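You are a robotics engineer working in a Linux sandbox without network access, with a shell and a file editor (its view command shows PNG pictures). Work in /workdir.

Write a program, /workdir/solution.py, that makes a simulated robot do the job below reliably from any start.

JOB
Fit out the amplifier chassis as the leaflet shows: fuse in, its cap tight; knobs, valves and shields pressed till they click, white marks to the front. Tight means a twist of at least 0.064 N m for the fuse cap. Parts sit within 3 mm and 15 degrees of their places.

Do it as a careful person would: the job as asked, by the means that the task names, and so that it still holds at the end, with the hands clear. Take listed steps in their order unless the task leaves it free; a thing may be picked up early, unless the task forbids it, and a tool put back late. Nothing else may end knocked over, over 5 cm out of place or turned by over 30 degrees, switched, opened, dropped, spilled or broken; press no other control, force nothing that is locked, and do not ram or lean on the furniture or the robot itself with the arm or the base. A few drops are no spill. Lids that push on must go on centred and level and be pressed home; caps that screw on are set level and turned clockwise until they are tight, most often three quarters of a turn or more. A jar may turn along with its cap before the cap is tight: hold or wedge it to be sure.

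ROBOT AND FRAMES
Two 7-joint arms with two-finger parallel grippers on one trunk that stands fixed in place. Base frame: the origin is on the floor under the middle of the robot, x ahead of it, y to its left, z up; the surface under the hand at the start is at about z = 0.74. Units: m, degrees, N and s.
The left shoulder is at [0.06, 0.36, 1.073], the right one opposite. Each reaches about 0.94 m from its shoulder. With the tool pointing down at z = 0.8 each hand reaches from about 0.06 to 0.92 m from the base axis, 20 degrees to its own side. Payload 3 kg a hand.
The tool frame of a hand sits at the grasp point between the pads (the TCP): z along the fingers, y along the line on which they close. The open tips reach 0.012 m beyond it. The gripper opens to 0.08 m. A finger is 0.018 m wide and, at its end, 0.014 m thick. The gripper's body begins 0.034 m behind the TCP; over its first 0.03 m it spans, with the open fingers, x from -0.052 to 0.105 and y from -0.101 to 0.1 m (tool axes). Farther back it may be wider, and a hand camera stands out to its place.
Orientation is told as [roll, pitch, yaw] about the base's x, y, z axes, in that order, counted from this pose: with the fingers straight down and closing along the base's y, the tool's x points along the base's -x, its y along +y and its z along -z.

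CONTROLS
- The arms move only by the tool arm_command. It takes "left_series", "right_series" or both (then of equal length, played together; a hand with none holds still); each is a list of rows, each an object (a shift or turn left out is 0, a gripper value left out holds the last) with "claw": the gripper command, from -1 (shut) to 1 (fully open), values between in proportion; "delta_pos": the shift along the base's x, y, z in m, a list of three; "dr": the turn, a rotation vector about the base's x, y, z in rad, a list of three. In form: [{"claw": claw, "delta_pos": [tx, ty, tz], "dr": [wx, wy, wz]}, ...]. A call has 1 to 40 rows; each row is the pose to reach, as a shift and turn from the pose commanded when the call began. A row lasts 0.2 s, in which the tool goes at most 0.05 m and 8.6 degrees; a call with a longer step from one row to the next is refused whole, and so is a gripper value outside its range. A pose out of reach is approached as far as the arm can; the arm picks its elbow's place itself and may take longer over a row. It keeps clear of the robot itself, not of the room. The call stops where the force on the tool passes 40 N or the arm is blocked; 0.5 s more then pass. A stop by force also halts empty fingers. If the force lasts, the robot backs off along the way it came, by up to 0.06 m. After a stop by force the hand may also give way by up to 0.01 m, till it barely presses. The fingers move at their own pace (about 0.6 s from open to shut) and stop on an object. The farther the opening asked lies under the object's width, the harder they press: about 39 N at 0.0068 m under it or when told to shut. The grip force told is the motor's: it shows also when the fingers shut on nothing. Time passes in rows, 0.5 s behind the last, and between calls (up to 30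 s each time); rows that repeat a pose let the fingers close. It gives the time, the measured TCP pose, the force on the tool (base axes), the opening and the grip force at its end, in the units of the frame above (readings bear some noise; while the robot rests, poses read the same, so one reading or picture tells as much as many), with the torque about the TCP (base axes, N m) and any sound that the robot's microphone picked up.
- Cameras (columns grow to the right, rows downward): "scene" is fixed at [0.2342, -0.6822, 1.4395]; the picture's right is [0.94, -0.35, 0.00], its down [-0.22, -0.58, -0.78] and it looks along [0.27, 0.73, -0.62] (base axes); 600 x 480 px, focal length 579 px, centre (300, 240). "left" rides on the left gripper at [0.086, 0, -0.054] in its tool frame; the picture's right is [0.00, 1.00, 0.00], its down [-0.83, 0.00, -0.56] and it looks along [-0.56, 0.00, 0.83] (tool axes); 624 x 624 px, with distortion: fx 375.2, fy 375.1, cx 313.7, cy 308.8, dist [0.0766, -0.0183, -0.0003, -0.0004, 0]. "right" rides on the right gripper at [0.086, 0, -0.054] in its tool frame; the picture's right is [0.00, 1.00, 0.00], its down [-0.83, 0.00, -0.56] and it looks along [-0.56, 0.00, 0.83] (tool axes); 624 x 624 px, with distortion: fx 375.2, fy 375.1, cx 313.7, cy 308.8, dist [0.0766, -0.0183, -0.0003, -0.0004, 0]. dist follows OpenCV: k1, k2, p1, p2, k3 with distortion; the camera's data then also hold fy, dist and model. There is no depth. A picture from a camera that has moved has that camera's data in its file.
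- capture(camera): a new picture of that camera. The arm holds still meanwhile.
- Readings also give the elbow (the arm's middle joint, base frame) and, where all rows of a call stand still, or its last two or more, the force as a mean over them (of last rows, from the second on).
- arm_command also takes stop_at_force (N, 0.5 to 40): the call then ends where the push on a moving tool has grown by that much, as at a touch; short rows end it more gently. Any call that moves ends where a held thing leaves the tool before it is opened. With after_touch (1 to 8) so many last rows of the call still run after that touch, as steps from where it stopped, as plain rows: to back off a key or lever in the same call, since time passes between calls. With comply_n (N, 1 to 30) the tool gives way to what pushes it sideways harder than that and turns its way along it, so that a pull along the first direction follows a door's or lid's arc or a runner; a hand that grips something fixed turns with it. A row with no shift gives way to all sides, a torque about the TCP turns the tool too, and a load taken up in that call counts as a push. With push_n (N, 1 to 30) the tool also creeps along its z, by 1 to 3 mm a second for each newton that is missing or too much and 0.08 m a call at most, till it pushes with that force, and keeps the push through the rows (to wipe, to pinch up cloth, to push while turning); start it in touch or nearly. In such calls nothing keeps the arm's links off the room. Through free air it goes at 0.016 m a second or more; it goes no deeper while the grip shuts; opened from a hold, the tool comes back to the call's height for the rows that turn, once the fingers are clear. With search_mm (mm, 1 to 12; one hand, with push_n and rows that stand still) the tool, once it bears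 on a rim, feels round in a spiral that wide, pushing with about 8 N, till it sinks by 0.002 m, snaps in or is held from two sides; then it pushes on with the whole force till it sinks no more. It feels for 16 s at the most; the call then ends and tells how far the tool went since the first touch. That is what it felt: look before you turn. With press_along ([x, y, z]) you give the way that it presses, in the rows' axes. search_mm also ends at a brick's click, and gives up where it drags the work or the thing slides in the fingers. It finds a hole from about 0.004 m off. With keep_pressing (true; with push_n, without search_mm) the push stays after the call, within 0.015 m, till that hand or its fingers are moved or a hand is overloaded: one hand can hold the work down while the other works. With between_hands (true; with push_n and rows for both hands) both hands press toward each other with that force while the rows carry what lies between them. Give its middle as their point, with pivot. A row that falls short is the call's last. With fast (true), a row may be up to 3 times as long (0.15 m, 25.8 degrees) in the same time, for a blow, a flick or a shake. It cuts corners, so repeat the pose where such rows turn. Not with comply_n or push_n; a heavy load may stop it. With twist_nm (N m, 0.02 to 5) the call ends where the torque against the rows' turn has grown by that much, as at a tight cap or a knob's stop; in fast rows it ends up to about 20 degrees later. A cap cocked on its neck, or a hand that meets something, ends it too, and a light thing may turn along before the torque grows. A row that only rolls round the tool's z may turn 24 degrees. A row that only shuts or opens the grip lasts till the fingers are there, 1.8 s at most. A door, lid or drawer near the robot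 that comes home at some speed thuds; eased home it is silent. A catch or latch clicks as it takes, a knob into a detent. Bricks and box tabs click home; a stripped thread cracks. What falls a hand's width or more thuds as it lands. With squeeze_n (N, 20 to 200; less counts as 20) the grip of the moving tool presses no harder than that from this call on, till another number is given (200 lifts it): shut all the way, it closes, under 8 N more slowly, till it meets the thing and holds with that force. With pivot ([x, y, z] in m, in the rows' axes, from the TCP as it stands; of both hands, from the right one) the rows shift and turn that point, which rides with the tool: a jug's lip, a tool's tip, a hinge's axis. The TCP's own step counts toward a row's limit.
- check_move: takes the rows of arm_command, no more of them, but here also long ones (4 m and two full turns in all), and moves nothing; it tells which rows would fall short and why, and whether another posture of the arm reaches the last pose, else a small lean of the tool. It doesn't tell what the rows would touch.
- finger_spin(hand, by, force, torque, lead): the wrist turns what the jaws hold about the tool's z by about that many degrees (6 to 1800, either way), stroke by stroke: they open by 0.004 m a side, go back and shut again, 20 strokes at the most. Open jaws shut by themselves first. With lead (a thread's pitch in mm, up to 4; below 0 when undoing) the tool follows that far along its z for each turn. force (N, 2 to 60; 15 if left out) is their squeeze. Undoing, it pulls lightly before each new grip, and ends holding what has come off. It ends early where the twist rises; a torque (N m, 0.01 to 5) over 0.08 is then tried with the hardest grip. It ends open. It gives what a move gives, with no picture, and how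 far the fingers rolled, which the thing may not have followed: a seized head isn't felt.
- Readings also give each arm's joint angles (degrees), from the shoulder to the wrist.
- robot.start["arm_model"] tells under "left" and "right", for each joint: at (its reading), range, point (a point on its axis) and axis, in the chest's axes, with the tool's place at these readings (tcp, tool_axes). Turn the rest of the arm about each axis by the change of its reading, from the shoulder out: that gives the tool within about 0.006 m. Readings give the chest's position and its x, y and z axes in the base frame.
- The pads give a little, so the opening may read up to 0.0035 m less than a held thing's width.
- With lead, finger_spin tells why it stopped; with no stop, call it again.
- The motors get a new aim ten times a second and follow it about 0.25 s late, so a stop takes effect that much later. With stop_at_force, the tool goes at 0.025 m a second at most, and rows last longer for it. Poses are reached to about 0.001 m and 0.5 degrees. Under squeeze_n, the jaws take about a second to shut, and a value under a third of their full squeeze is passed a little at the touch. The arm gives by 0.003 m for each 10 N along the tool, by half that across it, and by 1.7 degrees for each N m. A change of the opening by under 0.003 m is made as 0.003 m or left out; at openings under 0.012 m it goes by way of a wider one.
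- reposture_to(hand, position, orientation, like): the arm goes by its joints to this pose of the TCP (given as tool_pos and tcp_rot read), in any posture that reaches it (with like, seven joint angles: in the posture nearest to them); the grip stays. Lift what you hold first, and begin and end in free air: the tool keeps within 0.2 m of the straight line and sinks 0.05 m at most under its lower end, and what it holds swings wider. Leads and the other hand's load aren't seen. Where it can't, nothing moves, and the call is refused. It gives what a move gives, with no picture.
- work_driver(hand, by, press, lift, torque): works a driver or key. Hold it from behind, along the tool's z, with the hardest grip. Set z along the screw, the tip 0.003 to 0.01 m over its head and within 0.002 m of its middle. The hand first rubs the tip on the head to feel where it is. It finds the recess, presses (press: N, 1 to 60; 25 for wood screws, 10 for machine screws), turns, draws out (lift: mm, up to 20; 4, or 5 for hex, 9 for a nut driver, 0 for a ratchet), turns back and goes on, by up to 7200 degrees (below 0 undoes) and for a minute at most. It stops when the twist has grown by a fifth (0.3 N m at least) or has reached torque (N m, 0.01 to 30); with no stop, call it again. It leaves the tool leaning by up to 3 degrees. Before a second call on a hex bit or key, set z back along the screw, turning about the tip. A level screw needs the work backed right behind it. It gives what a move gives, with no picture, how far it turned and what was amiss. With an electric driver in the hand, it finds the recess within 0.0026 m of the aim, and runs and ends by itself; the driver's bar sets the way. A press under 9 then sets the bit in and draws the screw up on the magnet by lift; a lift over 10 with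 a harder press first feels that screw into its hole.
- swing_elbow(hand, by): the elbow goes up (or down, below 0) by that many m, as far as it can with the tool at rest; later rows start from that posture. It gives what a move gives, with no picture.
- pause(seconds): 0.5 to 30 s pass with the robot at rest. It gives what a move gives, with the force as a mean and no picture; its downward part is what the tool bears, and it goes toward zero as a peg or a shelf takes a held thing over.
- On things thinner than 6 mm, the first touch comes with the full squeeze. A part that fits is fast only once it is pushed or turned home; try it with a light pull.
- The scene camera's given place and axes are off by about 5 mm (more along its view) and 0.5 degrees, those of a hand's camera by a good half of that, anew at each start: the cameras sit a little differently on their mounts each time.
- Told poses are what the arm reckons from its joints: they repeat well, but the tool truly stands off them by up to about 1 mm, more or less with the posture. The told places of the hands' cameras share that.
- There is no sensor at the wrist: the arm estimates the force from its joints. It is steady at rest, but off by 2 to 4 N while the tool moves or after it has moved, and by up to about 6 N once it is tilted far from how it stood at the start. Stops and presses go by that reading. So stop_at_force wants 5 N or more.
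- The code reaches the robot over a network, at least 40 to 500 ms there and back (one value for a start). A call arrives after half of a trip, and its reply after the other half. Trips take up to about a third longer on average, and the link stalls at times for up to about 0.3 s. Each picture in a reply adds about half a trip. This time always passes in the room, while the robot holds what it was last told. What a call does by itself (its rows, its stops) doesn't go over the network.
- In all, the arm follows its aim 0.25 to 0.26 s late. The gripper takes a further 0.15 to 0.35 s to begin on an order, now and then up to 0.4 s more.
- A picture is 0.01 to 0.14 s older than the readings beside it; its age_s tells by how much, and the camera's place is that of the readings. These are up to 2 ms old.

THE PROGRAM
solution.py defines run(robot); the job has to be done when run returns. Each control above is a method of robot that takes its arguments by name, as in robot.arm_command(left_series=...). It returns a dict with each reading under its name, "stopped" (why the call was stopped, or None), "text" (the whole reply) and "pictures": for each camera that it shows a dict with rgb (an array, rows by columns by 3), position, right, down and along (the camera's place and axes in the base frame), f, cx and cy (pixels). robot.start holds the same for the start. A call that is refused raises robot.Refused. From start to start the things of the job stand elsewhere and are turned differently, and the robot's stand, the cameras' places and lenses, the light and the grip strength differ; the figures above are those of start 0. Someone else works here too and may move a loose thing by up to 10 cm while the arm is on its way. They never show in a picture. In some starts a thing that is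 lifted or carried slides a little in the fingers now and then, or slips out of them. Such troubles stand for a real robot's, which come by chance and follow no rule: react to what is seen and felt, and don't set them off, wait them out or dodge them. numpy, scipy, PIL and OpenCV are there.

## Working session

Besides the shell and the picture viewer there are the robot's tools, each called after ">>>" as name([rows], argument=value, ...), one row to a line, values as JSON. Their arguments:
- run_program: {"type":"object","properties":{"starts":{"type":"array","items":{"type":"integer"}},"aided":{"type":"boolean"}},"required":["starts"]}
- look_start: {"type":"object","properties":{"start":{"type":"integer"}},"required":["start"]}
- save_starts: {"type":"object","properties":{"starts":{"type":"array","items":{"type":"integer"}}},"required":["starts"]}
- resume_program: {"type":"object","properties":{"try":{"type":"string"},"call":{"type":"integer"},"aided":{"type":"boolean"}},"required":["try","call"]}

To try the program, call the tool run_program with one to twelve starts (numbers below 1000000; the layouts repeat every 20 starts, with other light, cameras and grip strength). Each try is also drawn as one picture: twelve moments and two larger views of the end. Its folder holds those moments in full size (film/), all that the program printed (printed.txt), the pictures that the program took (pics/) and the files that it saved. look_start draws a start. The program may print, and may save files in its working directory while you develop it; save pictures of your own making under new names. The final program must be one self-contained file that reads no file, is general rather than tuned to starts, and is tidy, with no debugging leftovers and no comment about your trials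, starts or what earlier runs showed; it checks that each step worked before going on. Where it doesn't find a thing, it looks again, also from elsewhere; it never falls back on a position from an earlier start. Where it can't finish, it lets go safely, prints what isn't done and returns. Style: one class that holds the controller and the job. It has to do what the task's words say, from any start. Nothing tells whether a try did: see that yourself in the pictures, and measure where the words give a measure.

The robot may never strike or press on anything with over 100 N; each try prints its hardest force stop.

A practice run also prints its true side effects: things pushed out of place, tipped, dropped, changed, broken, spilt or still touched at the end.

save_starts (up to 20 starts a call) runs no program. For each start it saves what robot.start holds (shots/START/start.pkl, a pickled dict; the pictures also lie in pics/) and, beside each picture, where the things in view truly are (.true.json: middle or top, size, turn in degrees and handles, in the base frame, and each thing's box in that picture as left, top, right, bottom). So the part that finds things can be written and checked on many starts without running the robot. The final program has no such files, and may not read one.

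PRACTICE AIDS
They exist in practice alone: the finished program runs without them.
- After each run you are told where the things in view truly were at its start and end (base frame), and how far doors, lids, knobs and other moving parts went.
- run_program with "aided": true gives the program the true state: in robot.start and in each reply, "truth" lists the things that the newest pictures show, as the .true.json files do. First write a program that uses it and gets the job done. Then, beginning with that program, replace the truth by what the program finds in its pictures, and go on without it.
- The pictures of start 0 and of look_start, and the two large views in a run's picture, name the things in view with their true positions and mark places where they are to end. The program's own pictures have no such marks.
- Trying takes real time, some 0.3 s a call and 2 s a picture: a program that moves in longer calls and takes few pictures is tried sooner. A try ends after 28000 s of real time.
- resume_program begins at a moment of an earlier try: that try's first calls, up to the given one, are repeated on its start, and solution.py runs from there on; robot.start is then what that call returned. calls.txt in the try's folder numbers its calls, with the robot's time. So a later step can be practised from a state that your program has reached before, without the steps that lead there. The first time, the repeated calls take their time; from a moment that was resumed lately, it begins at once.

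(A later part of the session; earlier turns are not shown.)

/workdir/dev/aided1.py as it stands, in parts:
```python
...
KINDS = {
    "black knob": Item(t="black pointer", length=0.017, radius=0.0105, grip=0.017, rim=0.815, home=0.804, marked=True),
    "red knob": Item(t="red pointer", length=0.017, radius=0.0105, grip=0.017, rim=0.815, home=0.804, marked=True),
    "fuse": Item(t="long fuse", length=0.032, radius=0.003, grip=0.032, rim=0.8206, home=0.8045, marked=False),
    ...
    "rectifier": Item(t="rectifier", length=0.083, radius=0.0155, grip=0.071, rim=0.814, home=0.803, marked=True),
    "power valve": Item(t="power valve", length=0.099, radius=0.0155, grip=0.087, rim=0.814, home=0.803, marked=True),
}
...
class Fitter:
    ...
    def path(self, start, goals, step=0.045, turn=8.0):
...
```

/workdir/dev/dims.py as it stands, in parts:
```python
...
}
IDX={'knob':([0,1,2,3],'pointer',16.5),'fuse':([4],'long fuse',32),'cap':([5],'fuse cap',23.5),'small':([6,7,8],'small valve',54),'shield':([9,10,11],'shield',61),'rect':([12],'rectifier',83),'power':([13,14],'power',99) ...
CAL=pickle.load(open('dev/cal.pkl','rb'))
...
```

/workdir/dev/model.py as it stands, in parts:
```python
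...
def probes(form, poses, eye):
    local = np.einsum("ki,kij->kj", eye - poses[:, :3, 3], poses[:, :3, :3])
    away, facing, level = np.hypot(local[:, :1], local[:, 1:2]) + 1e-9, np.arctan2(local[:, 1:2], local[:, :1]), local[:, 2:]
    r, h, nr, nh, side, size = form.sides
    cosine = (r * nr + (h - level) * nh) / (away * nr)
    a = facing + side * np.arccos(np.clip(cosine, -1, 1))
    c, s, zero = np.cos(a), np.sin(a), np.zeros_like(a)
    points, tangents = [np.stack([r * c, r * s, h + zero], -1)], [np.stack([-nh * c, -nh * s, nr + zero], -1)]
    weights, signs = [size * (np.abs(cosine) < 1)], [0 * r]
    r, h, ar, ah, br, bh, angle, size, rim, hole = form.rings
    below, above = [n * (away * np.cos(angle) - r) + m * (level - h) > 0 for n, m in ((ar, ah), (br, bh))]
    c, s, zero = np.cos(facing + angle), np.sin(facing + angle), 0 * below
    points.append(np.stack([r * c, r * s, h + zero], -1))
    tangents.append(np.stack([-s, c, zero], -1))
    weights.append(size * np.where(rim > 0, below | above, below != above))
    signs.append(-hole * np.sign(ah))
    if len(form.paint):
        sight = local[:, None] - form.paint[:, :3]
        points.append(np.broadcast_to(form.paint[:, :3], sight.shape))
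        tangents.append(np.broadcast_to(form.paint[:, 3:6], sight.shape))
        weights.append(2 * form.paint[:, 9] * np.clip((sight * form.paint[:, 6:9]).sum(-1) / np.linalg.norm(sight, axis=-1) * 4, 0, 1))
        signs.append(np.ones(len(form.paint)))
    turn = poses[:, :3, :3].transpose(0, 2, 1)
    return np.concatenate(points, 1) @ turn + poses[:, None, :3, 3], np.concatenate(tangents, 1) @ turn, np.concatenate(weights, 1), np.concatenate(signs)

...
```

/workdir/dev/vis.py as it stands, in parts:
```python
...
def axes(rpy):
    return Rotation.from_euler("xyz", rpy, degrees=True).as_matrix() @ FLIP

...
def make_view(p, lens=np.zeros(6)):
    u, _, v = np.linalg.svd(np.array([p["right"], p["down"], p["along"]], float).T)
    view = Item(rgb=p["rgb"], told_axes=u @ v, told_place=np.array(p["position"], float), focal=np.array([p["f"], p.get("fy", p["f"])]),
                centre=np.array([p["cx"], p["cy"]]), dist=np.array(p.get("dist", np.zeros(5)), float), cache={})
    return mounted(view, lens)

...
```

View /tmp/a.png

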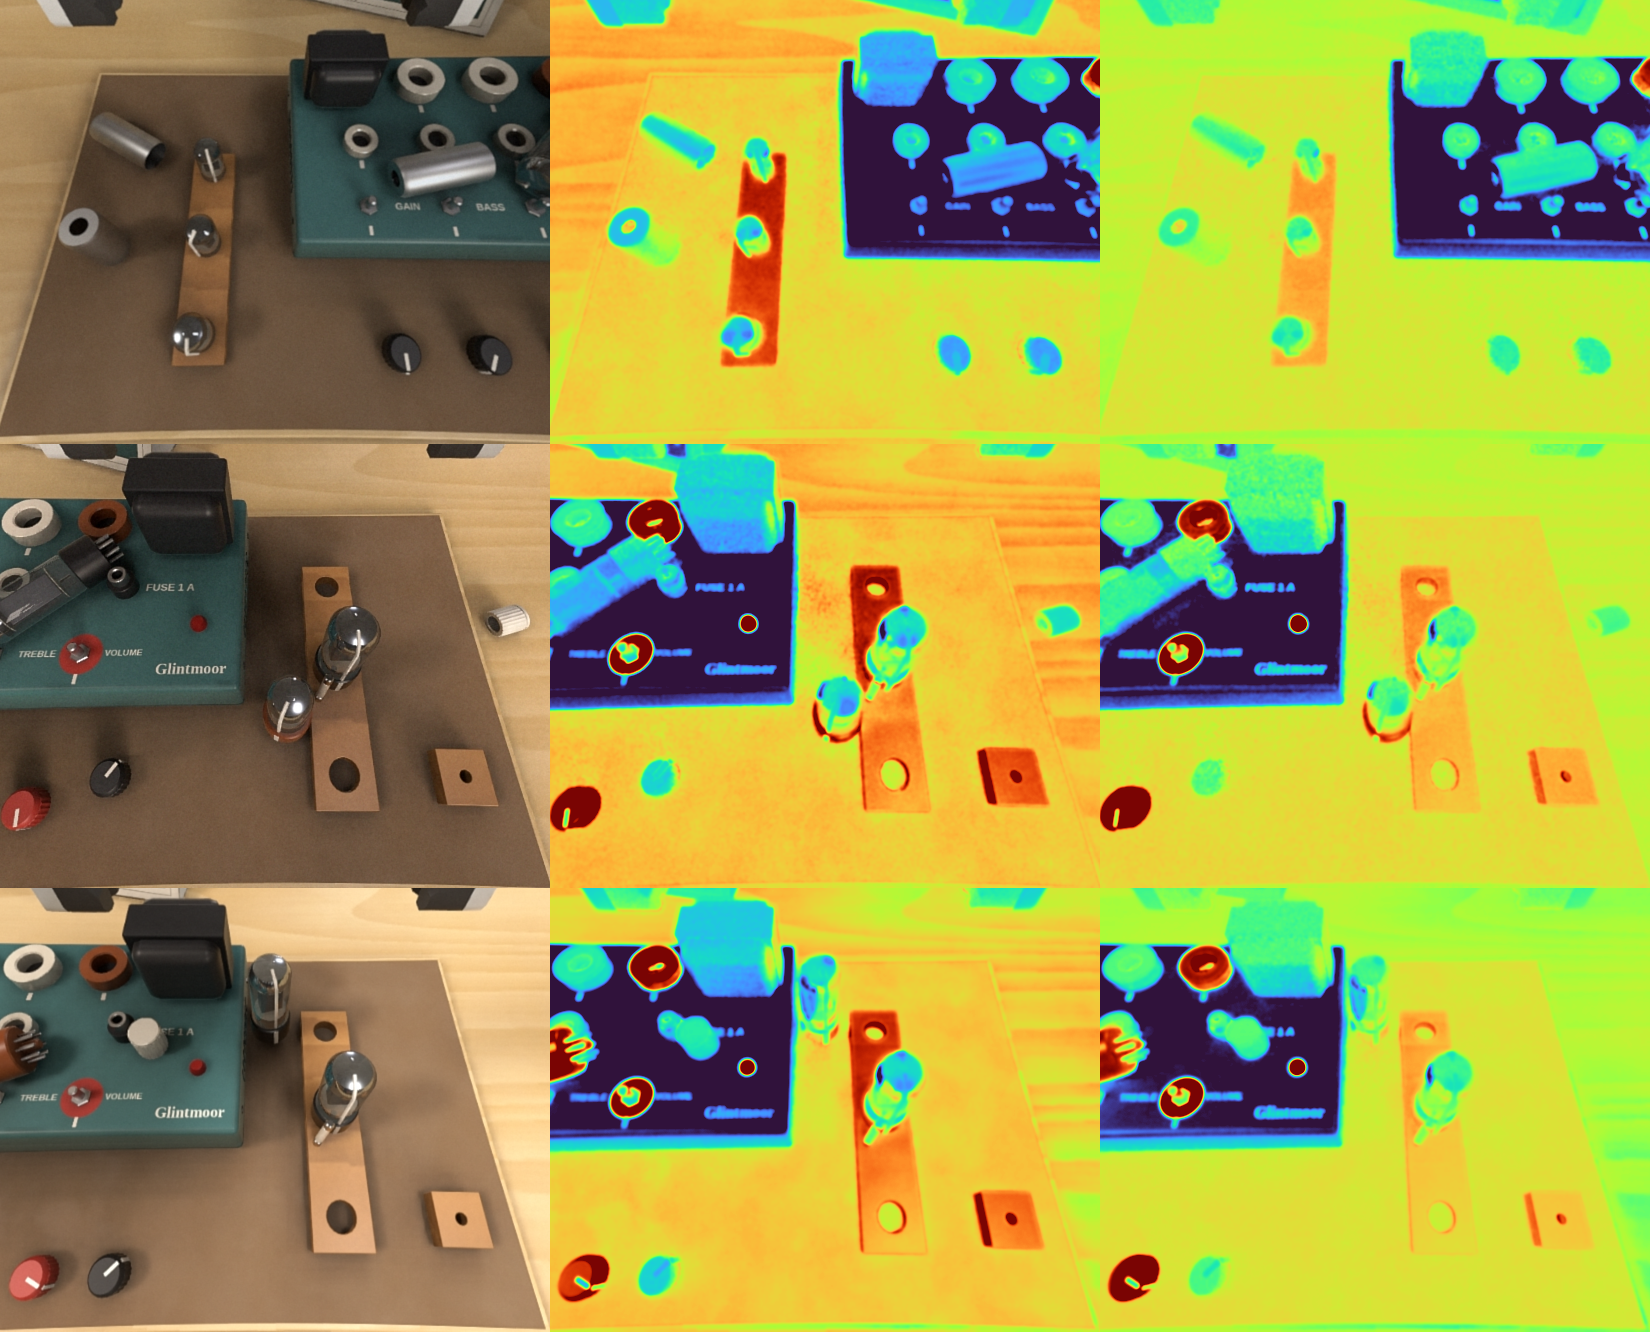

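```bash
cd /workdir; cat > dev/see.py <<'EOF'
from types import SimpleNamespace as Item

import cv2
import numpy as np
from scipy.optimize import least_squares
from scipy.spatial.transform import Rotation

UP = np.array([0.0, 0.0, 1.0])
TABLE, BOARD, RACK, PLATE = 0.740, 0.749, 0.763, 0.801
MOUNT = np.array([[0, -0.8258, -0.5640, 0.0863], [1, 0, 0, 0], [0, -0.5640, 0.8258, -0.0545], [0, 0, 0, 1]])
SHAFTS = [(-0.055, y) for y in (0.11, 0.055, 0.0, -0.055)]
SMALL_SOCKETS = [(-0.006, y) for y in (0.0, 0.055, 0.11)]
LARGE_SOCKETS = [(0.048, y) for y in (-0.052, 0.058, 0.003)]
HOLDER = (-0.006, -0.075)
TICKS = np.array([(x - gap, y, 0.8017) for row, gap in ((SHAFTS, 0.0165), (SMALL_SOCKETS, 0.0172), (LARGE_SOCKETS, 0.02305)) for x, y in row])


def upright(place, heading=0.0):
    pose = np.eye(4)
    pose[:3, :3], pose[:3, 3] = Rotation.from_euler("z", heading, degrees=True).as_matrix(), place
    return pose


def carry(pose, points):
    return points @ np.swapaxes(pose[..., :3, :3], -1, -2) + pose[..., None, :3, 3]


def grid(*spans):
    return np.stack(np.meshgrid(*spans, indexing="ij"), -1)


def lathe(outline, count=16):
    return np.array([(r * np.cos(a), r * np.sin(a), h) for r, h in outline for a in np.arange(count) * 2 * np.pi / count])


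def block(*spans):
    return grid(*spans).reshape(-1, 3)


def post(place, radius, top):
    return lathe([(radius, PLATE), (radius, top)]) + (*place, 0)


FITTINGS = ([block((0.02, 0.076), (-0.155, -0.085), (PLATE, 0.863)), block((0.026, 0.072), (0.096, 0.153), (PLATE, 0.851)),
             post(HOLDER, 0.008, 0.821), post((-0.034, -0.128), 0.006, 0.811)] + [post(p, 0.004, 0.817) for p in SHAFTS] + [post(p, 0.0075, 0.804) for p in SHAFTS]
            + [post(p, 0.0125, 0.810) for p in SMALL_SOCKETS] + [post(p, 0.018, 0.814) for p in LARGE_SOCKETS])
CASE = block((-0.08, 0.08), (-0.16, 0.16), (BOARD, PLATE))
BENCH = [block((-0.23, 0.5), (-0.8, 0.8), (0.7, TABLE)), block((-0.185, 0.105), (-0.35, 0.35), (TABLE, BOARD)),
         block((-0.15, 0.04), (-0.246, -0.21), (BOARD, 0.762)), block((-0.15, 0.01), (0.212, 0.238), (BOARD, 0.759)),
         block((-0.14, -0.11), (-0.32, -0.29), (BOARD, 0.765))]


def shape(outline, skins, rims, marks=(), holes=(), discs=()):
    """Probes on a turned part, from its outline (radius, height in mm; from the foot to the top)."""
    nodes = np.array(outline, float) / 1000
    runs = np.diff(nodes, axis=0)
    sizes = np.linalg.norm(runs, axis=1)
    normals = runs[:, ::-1] * (1, -1) / sizes[:, None]
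    radius, length = nodes.max(0)
    step = np.sqrt(radius * length) / 8
    sides, rings, paint, faces = [], [], [], []
    for k, (run, size, normal, skin) in enumerate(zip(runs, sizes, normals, skins.split())):
        n = int(size / step + 1)
        if normal[0] > 0.2:
            sides += [(*(nodes[k] + run * (i + 0.5) / n), *normal, side, size / n) for i in range(n) for side in (-1, 1)]
        if k:
            n = max(int(2 * np.pi * nodes[k, 0] / step), 12)
            rings += [(*nodes[k], *normals[k - 1], *normal, 2 * np.pi * (i + 0.5) / n, 2 * np.pi * nodes[k, 0] / n, k in rims, k in holes) for i in range(n)]
        n = int(size / step / 2 + 1)
        for r, h in nodes[k] + run * (np.arange(n)[:, None] + 0.5) / n:
            m = max(int(np.pi * r / step), 6)
            faces += [(r, h, *normal, a, 2 * np.pi * r / m * size / n, list(SKINS).index(skin))
                      for a in 2 * np.pi * ((np.arange(m) + 0.5) / m - 0.5) if abs(a) < 1.57 or abs(normal[1]) > 0.1]
    for r, h in np.array(discs, float).reshape(-1, 2) / 1000:
        rings += [(r, h, 1, 0, 1, 0, a, r * 0.3, 1, 0) for a in np.arange(-1.35, 1.4, 0.3)]
    for width, line in marks:
        line, half = np.array(line, float) / 1000, width / 2000
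        for k, (a, b) in enumerate(zip(line, line[1:])):
            size = np.linalg.norm(b - a)
            n, (dr, dh) = int(size / step * 1.5 + 1), (b - a) / size
            paint += [(r, side * half, h, side * dr, 0, side * dh, dh, 0, -dr, size / n)
                      for r, h in a + (b - a) * (np.arange(n)[:, None] + 0.5) / n for side in (-1, 1)]
            paint += [(r, 0, h, 0, side, 0, dh, 0, -dr, 2 * half) for (r, h), side, end in ((a, 1, k == 0), (b, -1, k == len(line) - 2)) if end]
    return dict(radius=radius, length=length, step=step, hull=lathe([(radius, 0), (radius, length)]), marked=bool(marks),
                sides=np.array(sides).T, rings=np.array(rings, float).T, faces=np.array(faces).T, paint=np.array(paint).reshape(-1, 10))


SKINS = dict.fromkeys("black red white steel glass chrome brown hole tin".split())
KNOB = dict(outline=[(0, 0), (10.8, 0), (10.8, 13.5), (9.1, 17), (0, 17)], rims=(1, 2, 3),
            marks=[(2.25, [(9.9, 17.3), (0.15, 17.3)]), (2.35, [(11, 0.35), (11, 14.3)])])
KINDS = {
    "black knob": Item(**shape(skins="black black black black", **KNOB)),
    "red knob": Item(**shape(skins="red red red red", **KNOB)),
    "fuse": Item(**shape([(0, 0), (2.8, 0), (2.8, 5.8), (2.8, 26), (2.8, 31.8), (0, 31.8)], "tin tin glass tin tin", (1, 2, 3, 4))),
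    "fuse cap": Item(**shape([(0, 0.3), (7, 0.3), (10.5, 0.3), (10.5, 21.5), (9.8, 23.6), (0, 23.6)], "hole white white white white", (1, 2, 3, 4), holes=(1,))),
    "small valve": Item(**shape([(0, 8.5), (10.25, 8.5), (10.25, 41.4), (10.25, 48), (9.1, 51.5), (5.75, 53.5), (0, 53.5)], "glass glass chrome chrome chrome chrome", (1,),
                                [(2.4, [(10.6, 10.25), (10.6, 47.3), (8.8, 52), (2.85, 54.7)])], discs=[(8.75, 15.65), (8.75, 41.4)])),
    "shield": Item(**shape([(0, 0), (12.6, 0), (13.45, 0), (13.45, 58), (12, 61), (5.9, 61), (0, 61)], "hole steel glass steel steel hole", (1, 2, 4, 5), holes=(1, 5))),
    "rectifier": Item(**shape([(0, 10.3), (15.3, 10.3), (15.5, 33), (13.3, 34.5), (13.3, 73.7), (10.95, 80), (5.85, 82.4), (0, 83)], "brown brown brown glass chrome chrome chrome", (1, 2),
                              [(2.5, [(13.8, 36.65), (13.8, 74.7), (11.4, 80.5), (3.9, 83.45)]), (3.4, [(16.3, 11.5), (16.3, 29.2)])], discs=[(11.55, 42.1), (11.55, 69.45)])),
    "power valve": Item(**shape([(0, 10), (15.3, 10), (15.5, 32.75), (14.9, 34.25), (14.9, 89.35), (12.4, 95.35), (7.2, 98.3), (0, 99)], "black black black glass chrome chrome chrome", (1, 2),
                                [(2.4, [(15.1, 34.85), (15.1, 88.9), (12.7, 95.5), (4.1, 99.3)]), (3.4, [(16.1, 10.65), (16.1, 26.25)])], discs=[(12, 43.2), (12, 81.25)])),
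}


def make_view(picture, opening):
    left, _, right = np.linalg.svd(np.array([picture["right"], picture["down"], picture["along"]], float).T)
    told = upright(picture["position"])
    told[:3, :3] = left @ right
    view = Item(rgb=picture["rgb"].astype(np.float32), told=told, pose=told, tool=told @ np.linalg.inv(MOUNT), blurred={},
                focal=np.array([picture["f"], picture.get("fy", picture["f"])]), centre=np.array([picture["cx"], picture["cy"]]),
                dist=np.array(picture.get("dist", np.zeros(5)), float), opening=opening)
    return mounted(view, np.zeros(6))


def mounted(view, lens):
    shift = upright(lens[:3])
    shift[:3, :3] = Rotation.from_rotvec(lens[3:]).as_matrix()
    view.pose = view.told @ shift
    view.eye = view.pose[:3, 3]
    return view


def project(view, points):
    local = (points - view.eye) @ view.pose[:3, :3]
    depth = np.maximum(local[..., 2], 1e-3)
    x, y = local[..., 0] / depth, local[..., 1] / depth
    r2 = np.minimum(x * x + y * y, 2.0)
    k1, k2, p1, p2, k3 = view.dist
    gain = 1 + r2 * (k1 + r2 * (k2 + r2 * k3)) + 2 * (p1 * y + p2 * x)
    return np.stack([x * gain + p2 * r2, y * gain + p1 * r2], -1) * view.focal + view.centre


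def sample(image, pixels):
    flat = pixels.reshape(-1, 2).astype(np.float32)
    rows = np.resize(flat, (len(flat) // 1024 + 1, 1024, 2))
    return cv2.remap(image, rows, None, cv2.INTER_LINEAR).reshape(-1, *image.shape[2:])[:len(flat)].reshape(pixels.shape[:-1] + image.shape[2:])


def uncovered(view, solids):
    mask = np.ones(view.rgb.shape[:2], np.float32)
    for solid in solids:
        if ((solid - view.eye) @ view.pose[:3, 2]).min() > 0.01:
            cv2.fillConvexPoly(mask, cv2.convexHull(project(view, solid).round().astype(np.int32)), 0)
    return cv2.GaussianBlur(cv2.erode(mask, np.ones((7, 7)), borderValue=0), (0, 0), 1)


def mask_fingers(view):
    pad = block((-0.009, 0.009), (0, 0.0145), (-0.005, 0.012))
    link = np.array([(x, y, z) for x in (-0.0105, 0.0105) for y, z in ((0.007, 0), (0.0145, 0), (0.016, -0.022), (0.027, -0.018), (0.016, -0.045), (0.027, -0.045))])
    view.free = uncovered(view, [carry(view.tool, (piece + (0, view.opening / 2, 0)) * (1, side, 1)) for side in (-1, 1) for piece in (pad, link)])
    view.free[-30:] = 0


def tints(view):
    red, green, blue = cv2.split(np.log(cv2.GaussianBlur(view.rgb, (0, 0), 1.2) + 8))
    return cv2.merge([red - blue, red - green, green])


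def facing(poses, eye):
    local = np.einsum("ki,kij->kj", eye - poses[:, :3, 3], poses[:, :3, :3])
    return local, np.hypot(local[:, :1], local[:, 1:2]) + 1e-9, np.arctan2(local[:, 1:2], local[:, :1])


def face_probes(kind, poses, eye):
    local, away, bearing = facing(poses, eye)
    r, h, nr, nh, angle, area, skin = kind.faces
    seen = np.maximum(nr * (away * np.cos(angle) - r) + nh * (local[:, 2:] - h), 0) / np.hypot(away, local[:, 2:] - h)
    return carry(poses, np.stack([r * np.cos(bearing + angle), r * np.sin(bearing + angle), h + 0 * seen], -1)), area * seen
EOF
cat > dev/data.py <<'EOF'
import sys,glob,pickle; sys.path.insert(0,'dev')
from see import *
np.set_printoptions(precision=2,suppress=True,linewidth=170)
NAMES={'black pointer knob':'black knob','red pointer knob':'red knob','long fuse':'fuse','fuse cap':'fuse cap','small valve':'small valve','valve shield':'shield','rectifier valve':'rectifier','power valve':'power valve'}
CAL={**{(r,h[0]):v for (r,h),v in pickle.load(open('dev/cal.pkl','rb')).items()},**pickle.load(open('dev/cal13.pkl','rb'))}
def load(f):
    d=pickle.load(open(f,'rb')); v=make_view(d['pic'],d['w']); v.meta=d; v.file=f
    lens,fr=CAL[f.rsplit('/',1)[0],d['hand'][0]][:2]; mounted(v,lens); mask_fingers(v); v.frame=upright((*fr[:2],0),fr[2]); return v
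def truths(vs):
    out={}
    for v in vs:
        for t in v.meta['truth']:
            if t['name'] in NAMES:
                k=(t['name'],*np.round(np.array(t['centre'])/0.001).astype(int))
                if not any(k[0]==o[0] and np.abs(np.array(k[1:])-o[1:]).max()<6 for o in out): out[k]=dict(t,name=NAMES[t['name']])
    return list(out.values())
def sheet(ims, cols, out):
    h, w = max(i.shape[0] for i in ims), max(i.shape[1] for i in ims)
    ims = [cv2.copyMakeBorder(i, 0, h - i.shape[0], 0, w - i.shape[1], 0) for i in ims]
    while len(ims) % cols: ims.append(np.zeros_like(ims[0]))
    cv2.imwrite(out, np.vstack([np.hstack(ims[i:i + cols]) for i in range(0, len(ims), cols)]))
EOF
cat > dev/c3.py <<'EOF'
from data import *
from collections import defaultdict
S=defaultdict(list)
for r in sorted(glob.glob('runs/013*')):
    for f in sorted(glob.glob(r+'/A*.pkl')+glob.glob(r+'/C*.pkl')):
        v=load(f); t=tints(v); T=truths([v])
        sol=[carry(v.frame,s) for s in FITTINGS]+[block((-.03,.03),(-.03,.03),(-.02,.02))+o['centre'] if o['tilt']>10 else carry(upright((*o['centre'][:2],o['foot_top_z'][0])),KINDS[o['name']].hull) for o in T]
        free=v.free*uncovered(v,sol); fb=free*uncovered(v,[carry(v.frame,s) for s in BENCH[2:]+[CASE]])
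        def col(xs,ys,z,fr):
            px=project(v,carry(v.frame,block(xs,ys,[z]))); return sample(t,px)[sample(fr,px)>.9]
        b=col(np.arange(-.18,.1,.005),np.arange(-.345,.345,.005),BOARD,fb)
        if len(b)<50: continue
        ref=np.median(b,0); S['ref'].append(ref[None]); S['board'].append(b-ref)
        S['teal'].append(col(np.arange(-.075,.075,.005),np.arange(-.155,.155,.005),PLATE,free)-ref)
        S['table'].append(col(np.arange(-.22,.1,.005),np.r_[np.arange(-.5,-.36,.005),np.arange(.36,.45,.005)],TABLE,fb)-ref)
        S['rack'].append(col(np.arange(-.145,.035,.003),np.arange(-.24,-.215,.003),.762,free)-ref)
        S['rack'].append(col(np.arange(-.145,.005,.003),np.arange(.215,.235,.003),.759,free)-ref)
        for o in T:
            if o['tilt']>3: continue
            k=KINDS[o['name']]; p,w=face_probes(k,upright((*o['centre'][:2],o['foot_top_z'][0]))[None],v.eye); px=project(v,p[0])
            ok=(sample(v.free,px)>.9)&(w[0]/k.faces[5]>np.random.rand(len(px))*.8+.2)&(p[0,:,2]>.766 if 'valve' in o['name'] or o['name'] in('fuse','rectifier') else True)
            for i,s in enumerate(SKINS):
                m=ok&(k.faces[6]==i)
                if m.any(): S[s+' '+o['name']].append(sample(t,px)[m]-ref)
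for k,a in sorted(S.items()):
    a=np.vstack(a); q=np.percentile(a,[10,50,90],axis=0).T
    print(f'{k:22s}{len(a):7d}',*q)
EOF
PYTHONPATH=dev python dev/c3.py
```

```text
Traceback (most recent call last):
  File "/workdir/dev/c3.py", line 1, in <module>
    from data import *
  File "/workdir/dev/data.py", line 2, in <module>
    from see import *
  File "/workdir/dev/see.py", line 3, in <module>
    import cv2
ModuleNotFoundError: No module named 'cv2'
```

```bash
cd /workdir; echo $PYTHONPATH; python dev/c3.py
```

```text
black black knob         5225 [-0.43 -0.38 -0.15] [-0.19 -0.17 -0.06] [-1.18 -0.38  0.12]
black power valve         382 [-0.31 -0.15  0.2 ] [-0.14 -0.07  0.09] [-1.67 -1.08 -0.55]
board                  117334 [-0.03  0.    0.03] [-0.02  0.    0.01] [-0.29  0.    0.16]
brown rectifier           161 [-0.38  0.28  0.81] [-0.18  0.22  0.4 ] [-0.79 -0.42  0.26]
chrome power valve        442 [-0.44 -0.36 -0.24] [-0.21 -0.18 -0.13] [-0.34 -0.08  0.25]
chrome rectifier          200 [-0.51 -0.38 -0.06] [-0.23 -0.18 -0.07] [-0.24  0.01  0.71]
chrome small valve       1196 [-0.48 -0.35 -0.16] [-0.23 -0.17 -0.08] [-0.43 -0.17  0.36]
glass fuse                 64 [-0.08 -0.01  0.09] [-0.05 -0.02  0.03] [-0.39 -0.1   0.14]
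glass power valve         492 [-0.45 -0.21 -0.06] [-0.26 -0.11 -0.05] [-0.88 -0.43  0.24]
glass rectifier            35 [-0.24 -0.13  0.1 ] [-0.13 -0.07  0.09] [-0.76 -0.38  0.03]
glass shield              646 [-0.39 -0.19 -0.02] [-0.18 -0.09 -0.02] [-0.46 -0.1   0.3 ]
glass small valve         622 [-0.3  -0.21 -0.08] [-0.15 -0.1  -0.04] [-0.7  -0.34  0.02]
hole shield               236 [-0.47 -0.    0.18] [-0.21  0.    0.07] [-2.12 -1.55 -1.06]
rack                    11091 [0.07 0.24 0.31] [0.04 0.1  0.12] [-0.1   0.15  0.32]
red red knob             1866 [0.05 0.45 0.72] [0.23 0.58 0.77] [-0.98 -0.26  0.21]
ref                        80 [0.5  0.56 0.62] [0.23 0.26 0.28] [4.42 4.54 4.74]
steel shield              446 [-0.45 -0.39 -0.11] [-0.21 -0.18 -0.07] [-0.03  0.31  0.77]
table                   41752 [-0.07  0.01  0.07] [-0.09 -0.05 -0.03] [0.45 0.64 0.82]
teal                    59152 [-0.84 -0.8  -0.74] [-0.6  -0.57 -0.51] [-0.15  0.09  0.29]
tin fuse                  251 [-0.43 -0.34  0.01] [-0.19 -0.15 -0.03] [0.03 0.51 0.71]
white fuse cap            548 [-0.45 -0.35 -0.15] [-0.23 -0.17 -0.08] [-0.3   0.64  0.87]
```

```bash
cd /workdir; python - <<'EOF'
s=open('dev/see.py').read()
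s=s.replace('SKINS = dict.fromkeys("black red white steel glass chrome brown hole tin".split())','''# Ranges of warmth and of lightness, both counted from the board's, and how much a match tells.
SKINS = {"black": (-0.7, -0.15, -9, 0.2, 1), "red": (0.42, 9, -9, 9, 1), "white": (-0.7, -0.17, 0, 9, 1), "steel": (-0.7, -0.15, -0.6, 9, 1),
         "chrome": (-0.75, -0.15, -9, 9, 1), "glass": (-0.8, -0.08, -9, 0.7, 0.6), "hole": (-9, 9, -9, -0.7, 1)}''')
s=s.replace('"tin tin glass tin tin"','"steel steel glass steel steel"').replace('"brown brown brown glass','"red red red glass')
s=s[:s.index('def tints')]+'''def classify(view, frame):
    """Tells for each pixel how well it fits each skin; the board and the chassis give the white balance."""
    red, green, blue = cv2.split(np.log(cv2.GaussianBlur(view.rgb, (0, 0), 1.2) + 8))
    tint = cv2.merge([1.5 * red - green - 0.5 * blue, green])
    spots = block(np.arange(-0.18, 0.1, 0.005), np.arange(-0.345, 0.345, 0.005), [BOARD])
    plate = (np.abs(spots[:, :2]) < (0.08, 0.16)).all(1)
    spots[plate, 2] = PLATE
    pixels = project(view, carry(frame, spots))
    found = sample(tint, pixels) - np.outer(plate, (-0.97, 0.09))
    usable = (sample(view.free, pixels) > 0.9) & (np.abs(found[:, 0] - 0.54) < 0.2)
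    warmth, light = cv2.split(tint - (np.median(found[usable], 0) if usable.sum() > 30 else np.array([0.54, 4.5])).astype(np.float32))
    view.skins = [weight * np.clip(np.minimum(np.minimum(warmth - a, b - warmth) / 0.06, np.minimum(light - c, d - light) / 0.25), -1, 1)
                  for a, b, c, d, weight in SKINS.values()]


def facing(poses, eye):
    local = np.einsum("ki,kij->kj", eye - poses[:, :3, 3], poses[:, :3, :3])
    return local, np.hypot(local[:, :1], local[:, 1:2]) + 1e-9, np.arctan2(local[:, 1:2], local[:, :1])


def face_evidence(view, kind, poses):
    """How well the part's faces fit the picture's colours at each pose: marks from -1 to 1 and their weights."""
    local, away, bearing = facing(poses, view.eye)
    r, h, nr, nh, angle, area, skin = kind.faces
    seen = np.maximum(nr * (away * np.cos(angle) - r) + nh * (local[:, 2:] - h), 0) / np.hypot(away, local[:, 2:] - h)
    pixels = project(view, carry(poses, np.stack([r * np.cos(bearing + angle), r * np.sin(bearing + angle), h + 0 * seen], -1)))
    marks = np.zeros_like(seen)
    for k in np.unique(skin):
        marks[:, skin == k] = sample(view.skins[int(k)], pixels[:, skin == k])
    return marks, area * seen / 0.003 * sample(view.free, pixels)


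def edge_probes(kind, poses, eye, paint):
    """Points, tangents, lengths and expected contrast of the part's outline, rims and white mark, as seen from the eye."""
    local, away, bearing = facing(poses, eye)
    r, h, nr, nh, side, size = kind.sides
    cosine = (r * nr + (h - local[:, 2:]) * nh) / (away * nr)
    angle = bearing + side * np.arccos(np.clip(cosine, -1, 1))
    c, s = np.cos(angle), np.sin(angle)
    groups = [(np.stack([r * c, r * s, h + 0 * c], -1), np.stack([-nh * c, -nh * s, nr + 0 * c], -1), size * (np.abs(cosine) < 1), 0 * c)]
    r, h, nr, nh, mr, mh, angle, size, rim, hole = kind.rings
    below, above = [n * (away * np.cos(angle) - r) + m * (local[:, 2:] - h) > 0 for n, m in ((nr, nh), (mr, mh))]
    c, s = np.cos(bearing + angle), np.sin(bearing + angle)
    groups.append((np.stack([r * c, r * s, h + 0 * c], -1), np.stack([-s, c, 0 * c], -1), size * np.where(rim > 0, below | above, below != above), 0 * c - hole * np.sign(nh)))
    if paint and kind.marked:
        sight = local[:, None] - kind.paint[:, :3]
        seen = np.clip(4 * (sight * kind.paint[:, 6:9]).sum(-1) / np.linalg.norm(sight, axis=-1), 0, 1)
        groups.append((kind.paint[:, :3] + 0 * sight, kind.paint[:, 3:6] + 0 * sight, 2 * kind.paint[:, 9] * seen, 1 + 0 * seen))
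    points, tangents, lengths, signs = (np.concatenate(group, 1) for group in zip(*groups))
    return carry(poses, points), tangents @ poses[:, :3, :3].transpose(0, 2, 1), lengths, signs


def edge_evidence(view, kind, poses, blur, paint=True):
    """How much contrast the picture has across the part's edges at each pose: marks from -0.9 to 2 and their weights."""
    points, tangents, lengths, signs = edge_probes(kind, poses, view.eye, paint)
    pixels = project(view, points)
    run = project(view, points + tangents * 0.001) - pixels
    scale = np.linalg.norm(run, axis=-1) + 1e-9
    across = run[..., ::-1] * (1, -1) * (1.2 * blur / scale[..., None])
    if blur not in view.blurred:
        view.blurred[blur] = cv2.GaussianBlur(view.rgb, (0, 0), blur)
    step = sample(view.blurred[blur], pixels + across) - sample(view.blurred[blur], pixels - across)
    contrast = np.where(signs != 0, np.maximum(signs * step[..., 1:].mean(-1), 0), np.sqrt((step * step).mean(-1)))
    shortening = scale * ((points - view.eye) @ view.pose[:3, 2]) / view.focal[0] / 0.001
    return np.log1p(np.minimum(contrast, 60) / 3) - 0.9, lengths * np.clip(shortening, 0, 1) * sample(view.free, pixels)


def agreement(views, kind, poses, blur, paint=True, faces=True):
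    """The evidence for each pose in mm of edge, and how much of the part was there to be seen."""
    total, seen = np.zeros(len(poses)), np.zeros(len(poses))
    for view in views:
        for marks, weights in [edge_evidence(view, kind, poses, blur, paint)] + ([face_evidence(view, kind, poses)] if faces else []):
            total += 1000 * (marks * weights).sum(1)
            seen += 1000 * weights.sum(1)
    return total, seen


def climb(score, spread, blurs, count=60):
    """Maximises score(offsets, blur) by resampling round the best trials, on ever sharper pictures."""
    random = np.random.default_rng(0)
    best, root = np.zeros(len(spread)), np.diag(spread)
    for blur in blurs:
        noise = random.standard_normal((count // 2, len(best))) @ root
        trials = best + np.vstack([noise, -noise])
        steps = trials[np.argsort(-score(trials, blur))[:count // 6]] - best
        root = np.linalg.cholesky(0.7 * steps.T @ steps / len(steps) + 0.3 * root.T @ root).T
        best = best + steps.mean(0)
    return best


def nudged(pose, offsets, pivot, axes=np.eye(3)):
    """The pose shifted along (mm) and leaned about (degrees) the given axes, then spun about its own; pivot is a height on the part."""
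    offsets = np.atleast_2d(offsets)
    poses = np.tile(pose, (len(offsets), 1, 1))
    lean, spin = Rotation.from_rotvec(offsets[:, 3:6] @ axes.T, degrees=True), Rotation.from_rotvec(offsets[:, 6:] * UP, degrees=True)
    poses[:, :3, :3] = lean.as_matrix() @ pose[:3, :3] @ spin.as_matrix()
    poses[:, :3, 3] += offsets[:, :3] @ axes.T / 1000 + pivot * (pose[:3, 2] - poses[:, :3, 2])
    return poses


def refine(views, kind, pose, spread, blurs, pivot=None, axes=np.eye(3), stiffness=1.0, **terms):
    pivot = kind.length / 2 if pivot is None else pivot
    spread = np.array(spread, float) + 1e-3

    def score(offsets, blur):
        return agreement(views, kind, nudged(pose, offsets, pivot, axes), blur, **terms)[0] - stiffness * ((offsets / spread) ** 2).sum(1)

    return nudged(pose, climb(score, spread, blurs), pivot, axes)[0]


def find_mark(views, kind, pose):
    """The pose spun so that its white mark fits best, and by how much that beats any other spin."""
    spins = np.arange(-180, 180, 3.0)
    poses = nudged(pose, np.outer(spins, np.eye(7)[6]), 0)
    scores = agreement(views, kind, poses, 1.3, faces=False)[0]
    best = scores.argmax()
    return poses[best], scores[best] - scores[np.abs(wrap(spins - spins[best])) > 35].max()


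def wrap(angle):
    return (angle + 180) % 360 - 180


def relief(solids, margin=0.0):
    """A map of the solids' tops, one cell a millimetre, with the solids grown by the margin."""
    tops = np.zeros((1300, 1800), np.float32)
    for solid in sorted(solids, key=lambda solid: solid[:, 2].max()):
        corners, top = cv2.convexHull(((solid[:, 1::-1] + (0.9, 0)) * 1000).round().astype(np.int32)), float(solid[:, 2].max() + margin)
        cv2.fillConvexPoly(tops, corners, top)
        cv2.polylines(tops, [corners], True, top, max(int(2000 * margin), 1))
    return tops


def level(tops, points):
    cells = np.clip(((points[..., :2] + (0, 0.9)) * 1000).round().astype(int), 0, np.array(tops.shape) - 1)
    return tops[cells[..., 0], cells[..., 1]]


def attitude(pose):
    return "standing" if pose[2, 2] > 0.7 else "inverted" if pose[2, 2] < -0.7 else "lying"


def lying(heading):
    pose = upright(np.zeros(3), heading)
    return pose[:, [2, 1, 0, 3]] * (-1, 1, 1, 1)


def guesses(views, kind, ground, spots):
    """Poses in which the part could rest at these spots and which the pictures' colours support."""
    likeness = [np.max([view.skins[int(k)] for k in np.unique(kind.faces[6])], 0) * view.free for view in views]

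    def votes(points):
        return sum(sample(image, project(view, points)) for view, image in zip(views, likeness))

    spots = np.c_[spots, level(ground, spots)]
    spots = spots[spots[:, 2] > 0]
    sunk = spots[np.abs(spots[:, 2] - RACK) < 0.006] * (1, 1, 0) + (BOARD + 0.002) * UP
    feet = np.vstack([spots, sunk])
    feet = feet[votes(feet + 0.95 * kind.length * UP) > 0.5]
    standing = np.tile(np.eye(4), (len(feet), 1, 1))
    standing[:, :3, 3] = feet
    groups = [standing, standing @ np.diag([1, -1, -1, 1]) + np.outer(np.r_[UP, 0], (0, 0, 0, kind.length))]
    middles = spots[np.maximum(votes(spots + kind.radius * UP), votes(spots + (kind.radius + 0.01) * UP)) > 0.2]
    stations = np.linspace(0.1, 0.9, 7)[:, None] * kind.length * UP
    poses = np.array([lying(heading) for heading in range(0, 360, 15)])[None].repeat(len(middles), 0)
    poses[..., :3, 3] = middles[:, None] - poses[..., :3, 2] * kind.length / 2
    poses = poses.reshape(-1, 4, 4)
    poses[:, 2, 3] = level(ground, carry(poses, stations)).max(1, initial=0) + kind.radius
    poses = poses[np.argsort(-votes(carry(poses, stations)).sum(1))[:1500]]
    return groups + [poses]


def middle(kind, pose):
    return pose[..., :3, 3] + pose[..., :3, 2] * kind.length / 2


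def proposals(views, name, ground, area, count):
    """The best fitting poses of this kind of part in the area (its two corners)."""
    kind, found = KINDS[name], []
    spots = block(*[np.arange(a, b, max(0.3 * kind.radius, 0.0015)) for a, b in zip(*area)], [0])[:, :2]
    for poses, tries in zip(guesses(views, kind, ground, spots), (count + 2, 1, count + 1)):
        if not len(poses):
            continue
        scores = np.concatenate([agreement(views, kind, poses[k:k + 300], 2, paint=False)[0] for k in range(0, len(poses), 300)])
        for _ in range(tries):
            best = poses[scores.argmax()]
            if scores.max() <= 0:
                break
            scores[np.linalg.norm(middle(kind, poses) - middle(kind, best), axis=1) < max(2 * kind.radius, 0.01)] = 0
            spread = (2, 2, 2, 6, 6, 6, 0) if attitude(best) == "lying" else (1.5, 1.5, 1, 0.5, 0.5, 0, 0)
            near = [view for view in views if agreement([view], kind, best[None], 2)[1][0] > 5]
            found.append(Item(name=name, kind=kind, pose=refine(near, kind, best, spread, (2, 2, 2, 1.3, 1.3, 1.3), paint=False, stiffness=3)))
    return found


def masked(views, solids):
    return [Item(**{**vars(view), "free": view.free * uncovered(view, solids)}) for view in views]


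def solid(part):
    return carry(part.pose, part.kind.hull)


def detect(views, names, ground, area):
    """Picks parts of these names one by one, each time the one that explains most of what is left in the pictures."""
    names, found = list(names), []
    pool = [part for name in dict.fromkeys(names) for part in proposals(views, name, ground, area, names.count(name))]
    while True:
        for part in pool:
            part.score, part.seen = np.ravel(agreement(views, part.kind, part.pose[None], 1.3, paint=False))
        pool = [part for part in pool if part.name in names and part.score > max(0.3 * part.seen, 30)]
        if not pool:
            return found
        best = max(pool, key=lambda part: part.score ** 2 / part.seen)
        found.append(best)
        names.remove(best.name)
        views = masked(views, [solid(best)])
'''
open('dev/see.py','w').write(s)
EOF
cat > dev/d1.py <<'EOF'
from data import *
import time
cv2.setNumThreads(1)
ALL=['black knob']*3+['red knob','fuse','fuse cap']+['small valve']*3+['shield']*3+['rectifier']+['power valve']*2
tag=sys.argv[1]
for r in sorted(glob.glob('runs/013*')):
    if len(sys.argv)>2 and r[-3:] not in sys.argv[2:]: continue
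    vs=[load(f) for f in sorted(glob.glob(f'{r}/{tag}*.pkl'))]; fr=vs[0].frame
    t0=time.time()
    for v in vs: classify(v,fr)
    ground=relief([carry(fr,s) for s in BENCH+[CASE]+FITTINGS])
    found=detect(masked(vs,[carry(fr,s) for s in FITTINGS]),ALL,ground,(fr[:2,3]+(-.23,-.48),fr[:2,3]+(.14,.48)))
    print(r,round(time.time()-t0),'s',len(found))
    T=truths(vs); ok=[]
    for p in found:
        c=middle(p.kind,p.pose); t=min(T,key=lambda t:np.linalg.norm(c-t['centre'])); tilt=np.degrees(np.arccos(p.pose[2,2]))
        e=(c-t['centre'])*1000; good=t['name']==p.name and np.linalg.norm(e)<3 and abs(tilt-t['tilt'])<8
        if good: t['hit']=1; ok.append(f"{p.name[:5]}{'L' if tilt>30 else ''}:{p.score:.0f}/{p.score/p.seen:.2f}")
        else: print('   BAD',p.name,(c-fr[:3,3])*1000,round(tilt),f'{p.score:.0f} {p.score/p.seen:.2f}','near',t['name'],e,t['tilt'])
    print('   ',*ok)
    for t in T:
        if 'hit' not in t: print('   MISSED',t['name'],(t['centre']-fr[:3,3])*1000,t['tilt'])
EOF
python dev/d1.py A 120 126 129 133 > /tmp/o1 2>&1 & python dev/d1.py A 136 137 138 139 > /tmp/o2 2>&1; wait; cat /tmp/o1 /tmp/o2
```

```text
runs/013_start120 36 s 15
   BAD fuse [ -67.25 -131.11  802.07] 92 0 1.90 near power valve [-12.43  95.52   2.07] 0
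   BAD small valve [-136.89  323.08  763.2 ] 76 0 0.46 near shield [10.93  5.71 -0.8 ] 90
   BAD small valve [  70.16 -134.35  890.45] 0 0 0.77 near power valve [54.99 92.28 90.45] 0
    fuse L:0/1.48 red k:0/0.99 power:0/1.02 power:0/0.58 shiel:0/0.42 black:0/1.08 black:0/1.21 recti:0/0.68 black:0/0.99 shiel:0/0.41 small:0/0.70 shielL:0/0.64
   MISSED fuse [-124.82 -303.63  765.  ] 0
   MISSED small valve [-129.82  226.37  779.  ] 0
   MISSED small valve [-69.82 226.37 779.  ] 0
runs/013_start126 31 s 14
   BAD fuse [ -66.53 -133.57  802.11] 94 0 1.67 near black knob [ 59.1  -59.8   45.11] 0
   BAD rectifier [-123.   -229.28  790.25] 1 0 0.46 near rectifier [ 2.64 -0.52 -1.75] 0
    red k:0/0.82 shiel:0/0.39 fuse L:0/1.33 power:0/0.77 shiel:0/0.18 power:0/0.67 black:0/0.88 shielL:0/0.84 black:0/0.99 black:0/0.71 small:0/0.66 small:0/1.25
   MISSED fuse [-125.63 -305.76  765.  ] 0
   MISSED small valve [-130.63  224.24  779.  ] 0
   MISSED rectifier [-125.63 -228.76  792.  ] 0
runs/013_start129 36 s 15
   BAD fuse [ -66.03 -133.15  801.77] 93 0 1.72 near power valve [-11.63  95.53   1.77] 0
    fuse :0/1.77 red k:0/1.15 power:0/0.82 power:0/0.85 shiel:0/0.63 black:0/1.50 black:0/1.25 black:0/1.37 recti:0/0.82 small:0/1.67 shielL:0/1.15 small:0/1.31 shiel:0/0.60 small:0/0.74
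   MISSED fuse [-124.4  -305.68  765.  ] 0
runs/013_start133 30 s 15
   BAD fuse [ -67.23 -131.24  802.56] 90 0 1.75 near power valve [-12.41  96.33   2.56] 0
   BAD small valve [  76.46 -109.45  891.05] 0 0 0.58 near power valve [ 61.28 118.12  91.05] 0
    fuse :0/1.14 red k:0/0.93 shiel:0/0.21 power:0/1.23 power:0/0.51 shiel:0/0.17 black:0/1.24 black:0/1.19 black:0/1.03 shiel:0/0.44 recti:0/0.57 small:0/0.63 small:0/1.01
   MISSED fuse [-124.82 -304.57  765.  ] 0
   MISSED small valve [-129.82  225.43  779.  ] 0
runs/013_start136 43 s 15
   BAD fuse [ -66.9  -132.85  802.17] 92 0 1.97 near power valve [-11.81  96.18   2.17] 0
   BAD shield [-125.56  315.6   762.17] 94 0 0.80 near shield [ 0.53  2.63 -1.83] 90
   BAD small valve [100.33 -87.45 877.02] 65 0 0.56 near power valve [ 85.42 141.57  77.02] 0
   BAD fuse cap [-138.24  334.1   757.22] 94 0 0.35 near shield [-12.15  21.13  -6.78] 90
    red k:0/1.12 power:0/0.97 power:0/0.87 shiel:0/0.75 black:0/1.32 black:0/1.28 recti:0/0.58 black:0/1.33 small:0/1.51 small:0/0.94 shiel:0/0.41
   MISSED shield [-126.09  312.97  764.  ] 90
   MISSED small valve [-10.09 223.97 779.  ] 0
   MISSED fuse cap [-212.09 -222.03  750.  ] 90
   MISSED fuse [-125.09 -306.03  765.  ] 0
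runs/013_start137 41 s 15
   BAD fuse [ -66.54 -132.32  801.94] 93 0 1.79 near power valve [-12.01  95.65   1.94] 0
   BAD small valve [-60.43 315.16 759.72] 78 0 1.18 near shield [12.11 -2.88 -4.28] 90
   BAD small valve [ 145.06 -110.61  748.9 ] 95 0 1.48 near power valve [129.6  117.36 -51.1 ] 0
   BAD small valve [ 72.38 101.98 877.25] 0 0 0.51 near small valve [  81.91 -123.06   98.25] 0
    shiel:0/0.40 red k:0/0.85 fuse :0/1.49 power:0/0.91 power:0/0.65 black:0/1.16 black:0/1.01 black:0/1.12 recti:0/0.52 shiel:0/0.27 shielL:0/0.72
   MISSED fuse [-124.53 -304.97  765.  ] 0
   MISSED small valve [-129.53  225.03  779.  ] 0
   MISSED small valve [-69.53 225.03 779.  ] 0
   MISSED small valve [ -9.53 225.03 779.  ] 0
runs/013_start138 37 s 14
   BAD power valve [138.17 113.33 761.24] 72 0 0.13 near small valve [ 148.97 -112.06  -17.76] 0
   BAD fuse [ -67.57 -132.57  801.55] 92 0 1.69 near black knob [ 54.23 -47.96  44.55] 0
   BAD small valve [145.22  75.8  769.53] 0 -0 -0.38 near small valve [ 156.02 -149.6    -9.47] 0
    fuse :0/1.13 red k:0/1.08 shiel:0/0.49 shiel:0/0.34 power:0/0.60 shiel:0/0.61 black:0/1.16 black:0/0.95 black:0/1.06 small:0/0.83 small:0/1.17
   MISSED fuse [-125.8  -304.61  765.  ] 0
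   MISSED small valve [-130.8   225.39  779.  ] 0
   MISSED power valve [ -55.8  -227.61  800.  ] 0
   MISSED rectifier [-125.8  -227.61  792.  ] 0
runs/013_start139 48 s 15
   BAD fuse [ -66.7  -131.34  801.89] 92 0 1.90 near power valve [-12.58  95.45   1.89] 0
    red k:0/1.06 shiel:0/0.47 power:0/1.37 power:0/0.83 fuse :0/1.29 shiel:0/0.42 black:0/1.41 black:0/1.23 black:0/1.26 recti:0/0.91 shiel:0/0.73 small:0/1.14 small:0/1.01 small:0/1.29
   MISSED fuse [-124.12 -303.78  765.  ] 0
```

```bash
cd /workdir; cat > dev/c4.py <<'EOF'
from data import *
ims=[]
for f in sys.argv[1:]:
    v=load(f'runs/013_start{f}.pkl'); classify(v,v.frame)
    sk=dict(zip(SKINS,v.skins))
    row=[v.rgb[...,::-1].astype(np.uint8),(np.dstack([sk['chrome'],sk['glass']/.6,sk['red']])*127+128).astype(np.uint8)]
    ims+=[i[::-1,::-1][200:,100:500].copy() for i in row]
sheet(ims,4,'/tmp/a.png')
EOF
python dev/c4.py 138/Ar1 138/Ar2 137/Al0 137/Al1 133/Al0 133/Al1
```

```text
(no output)
```

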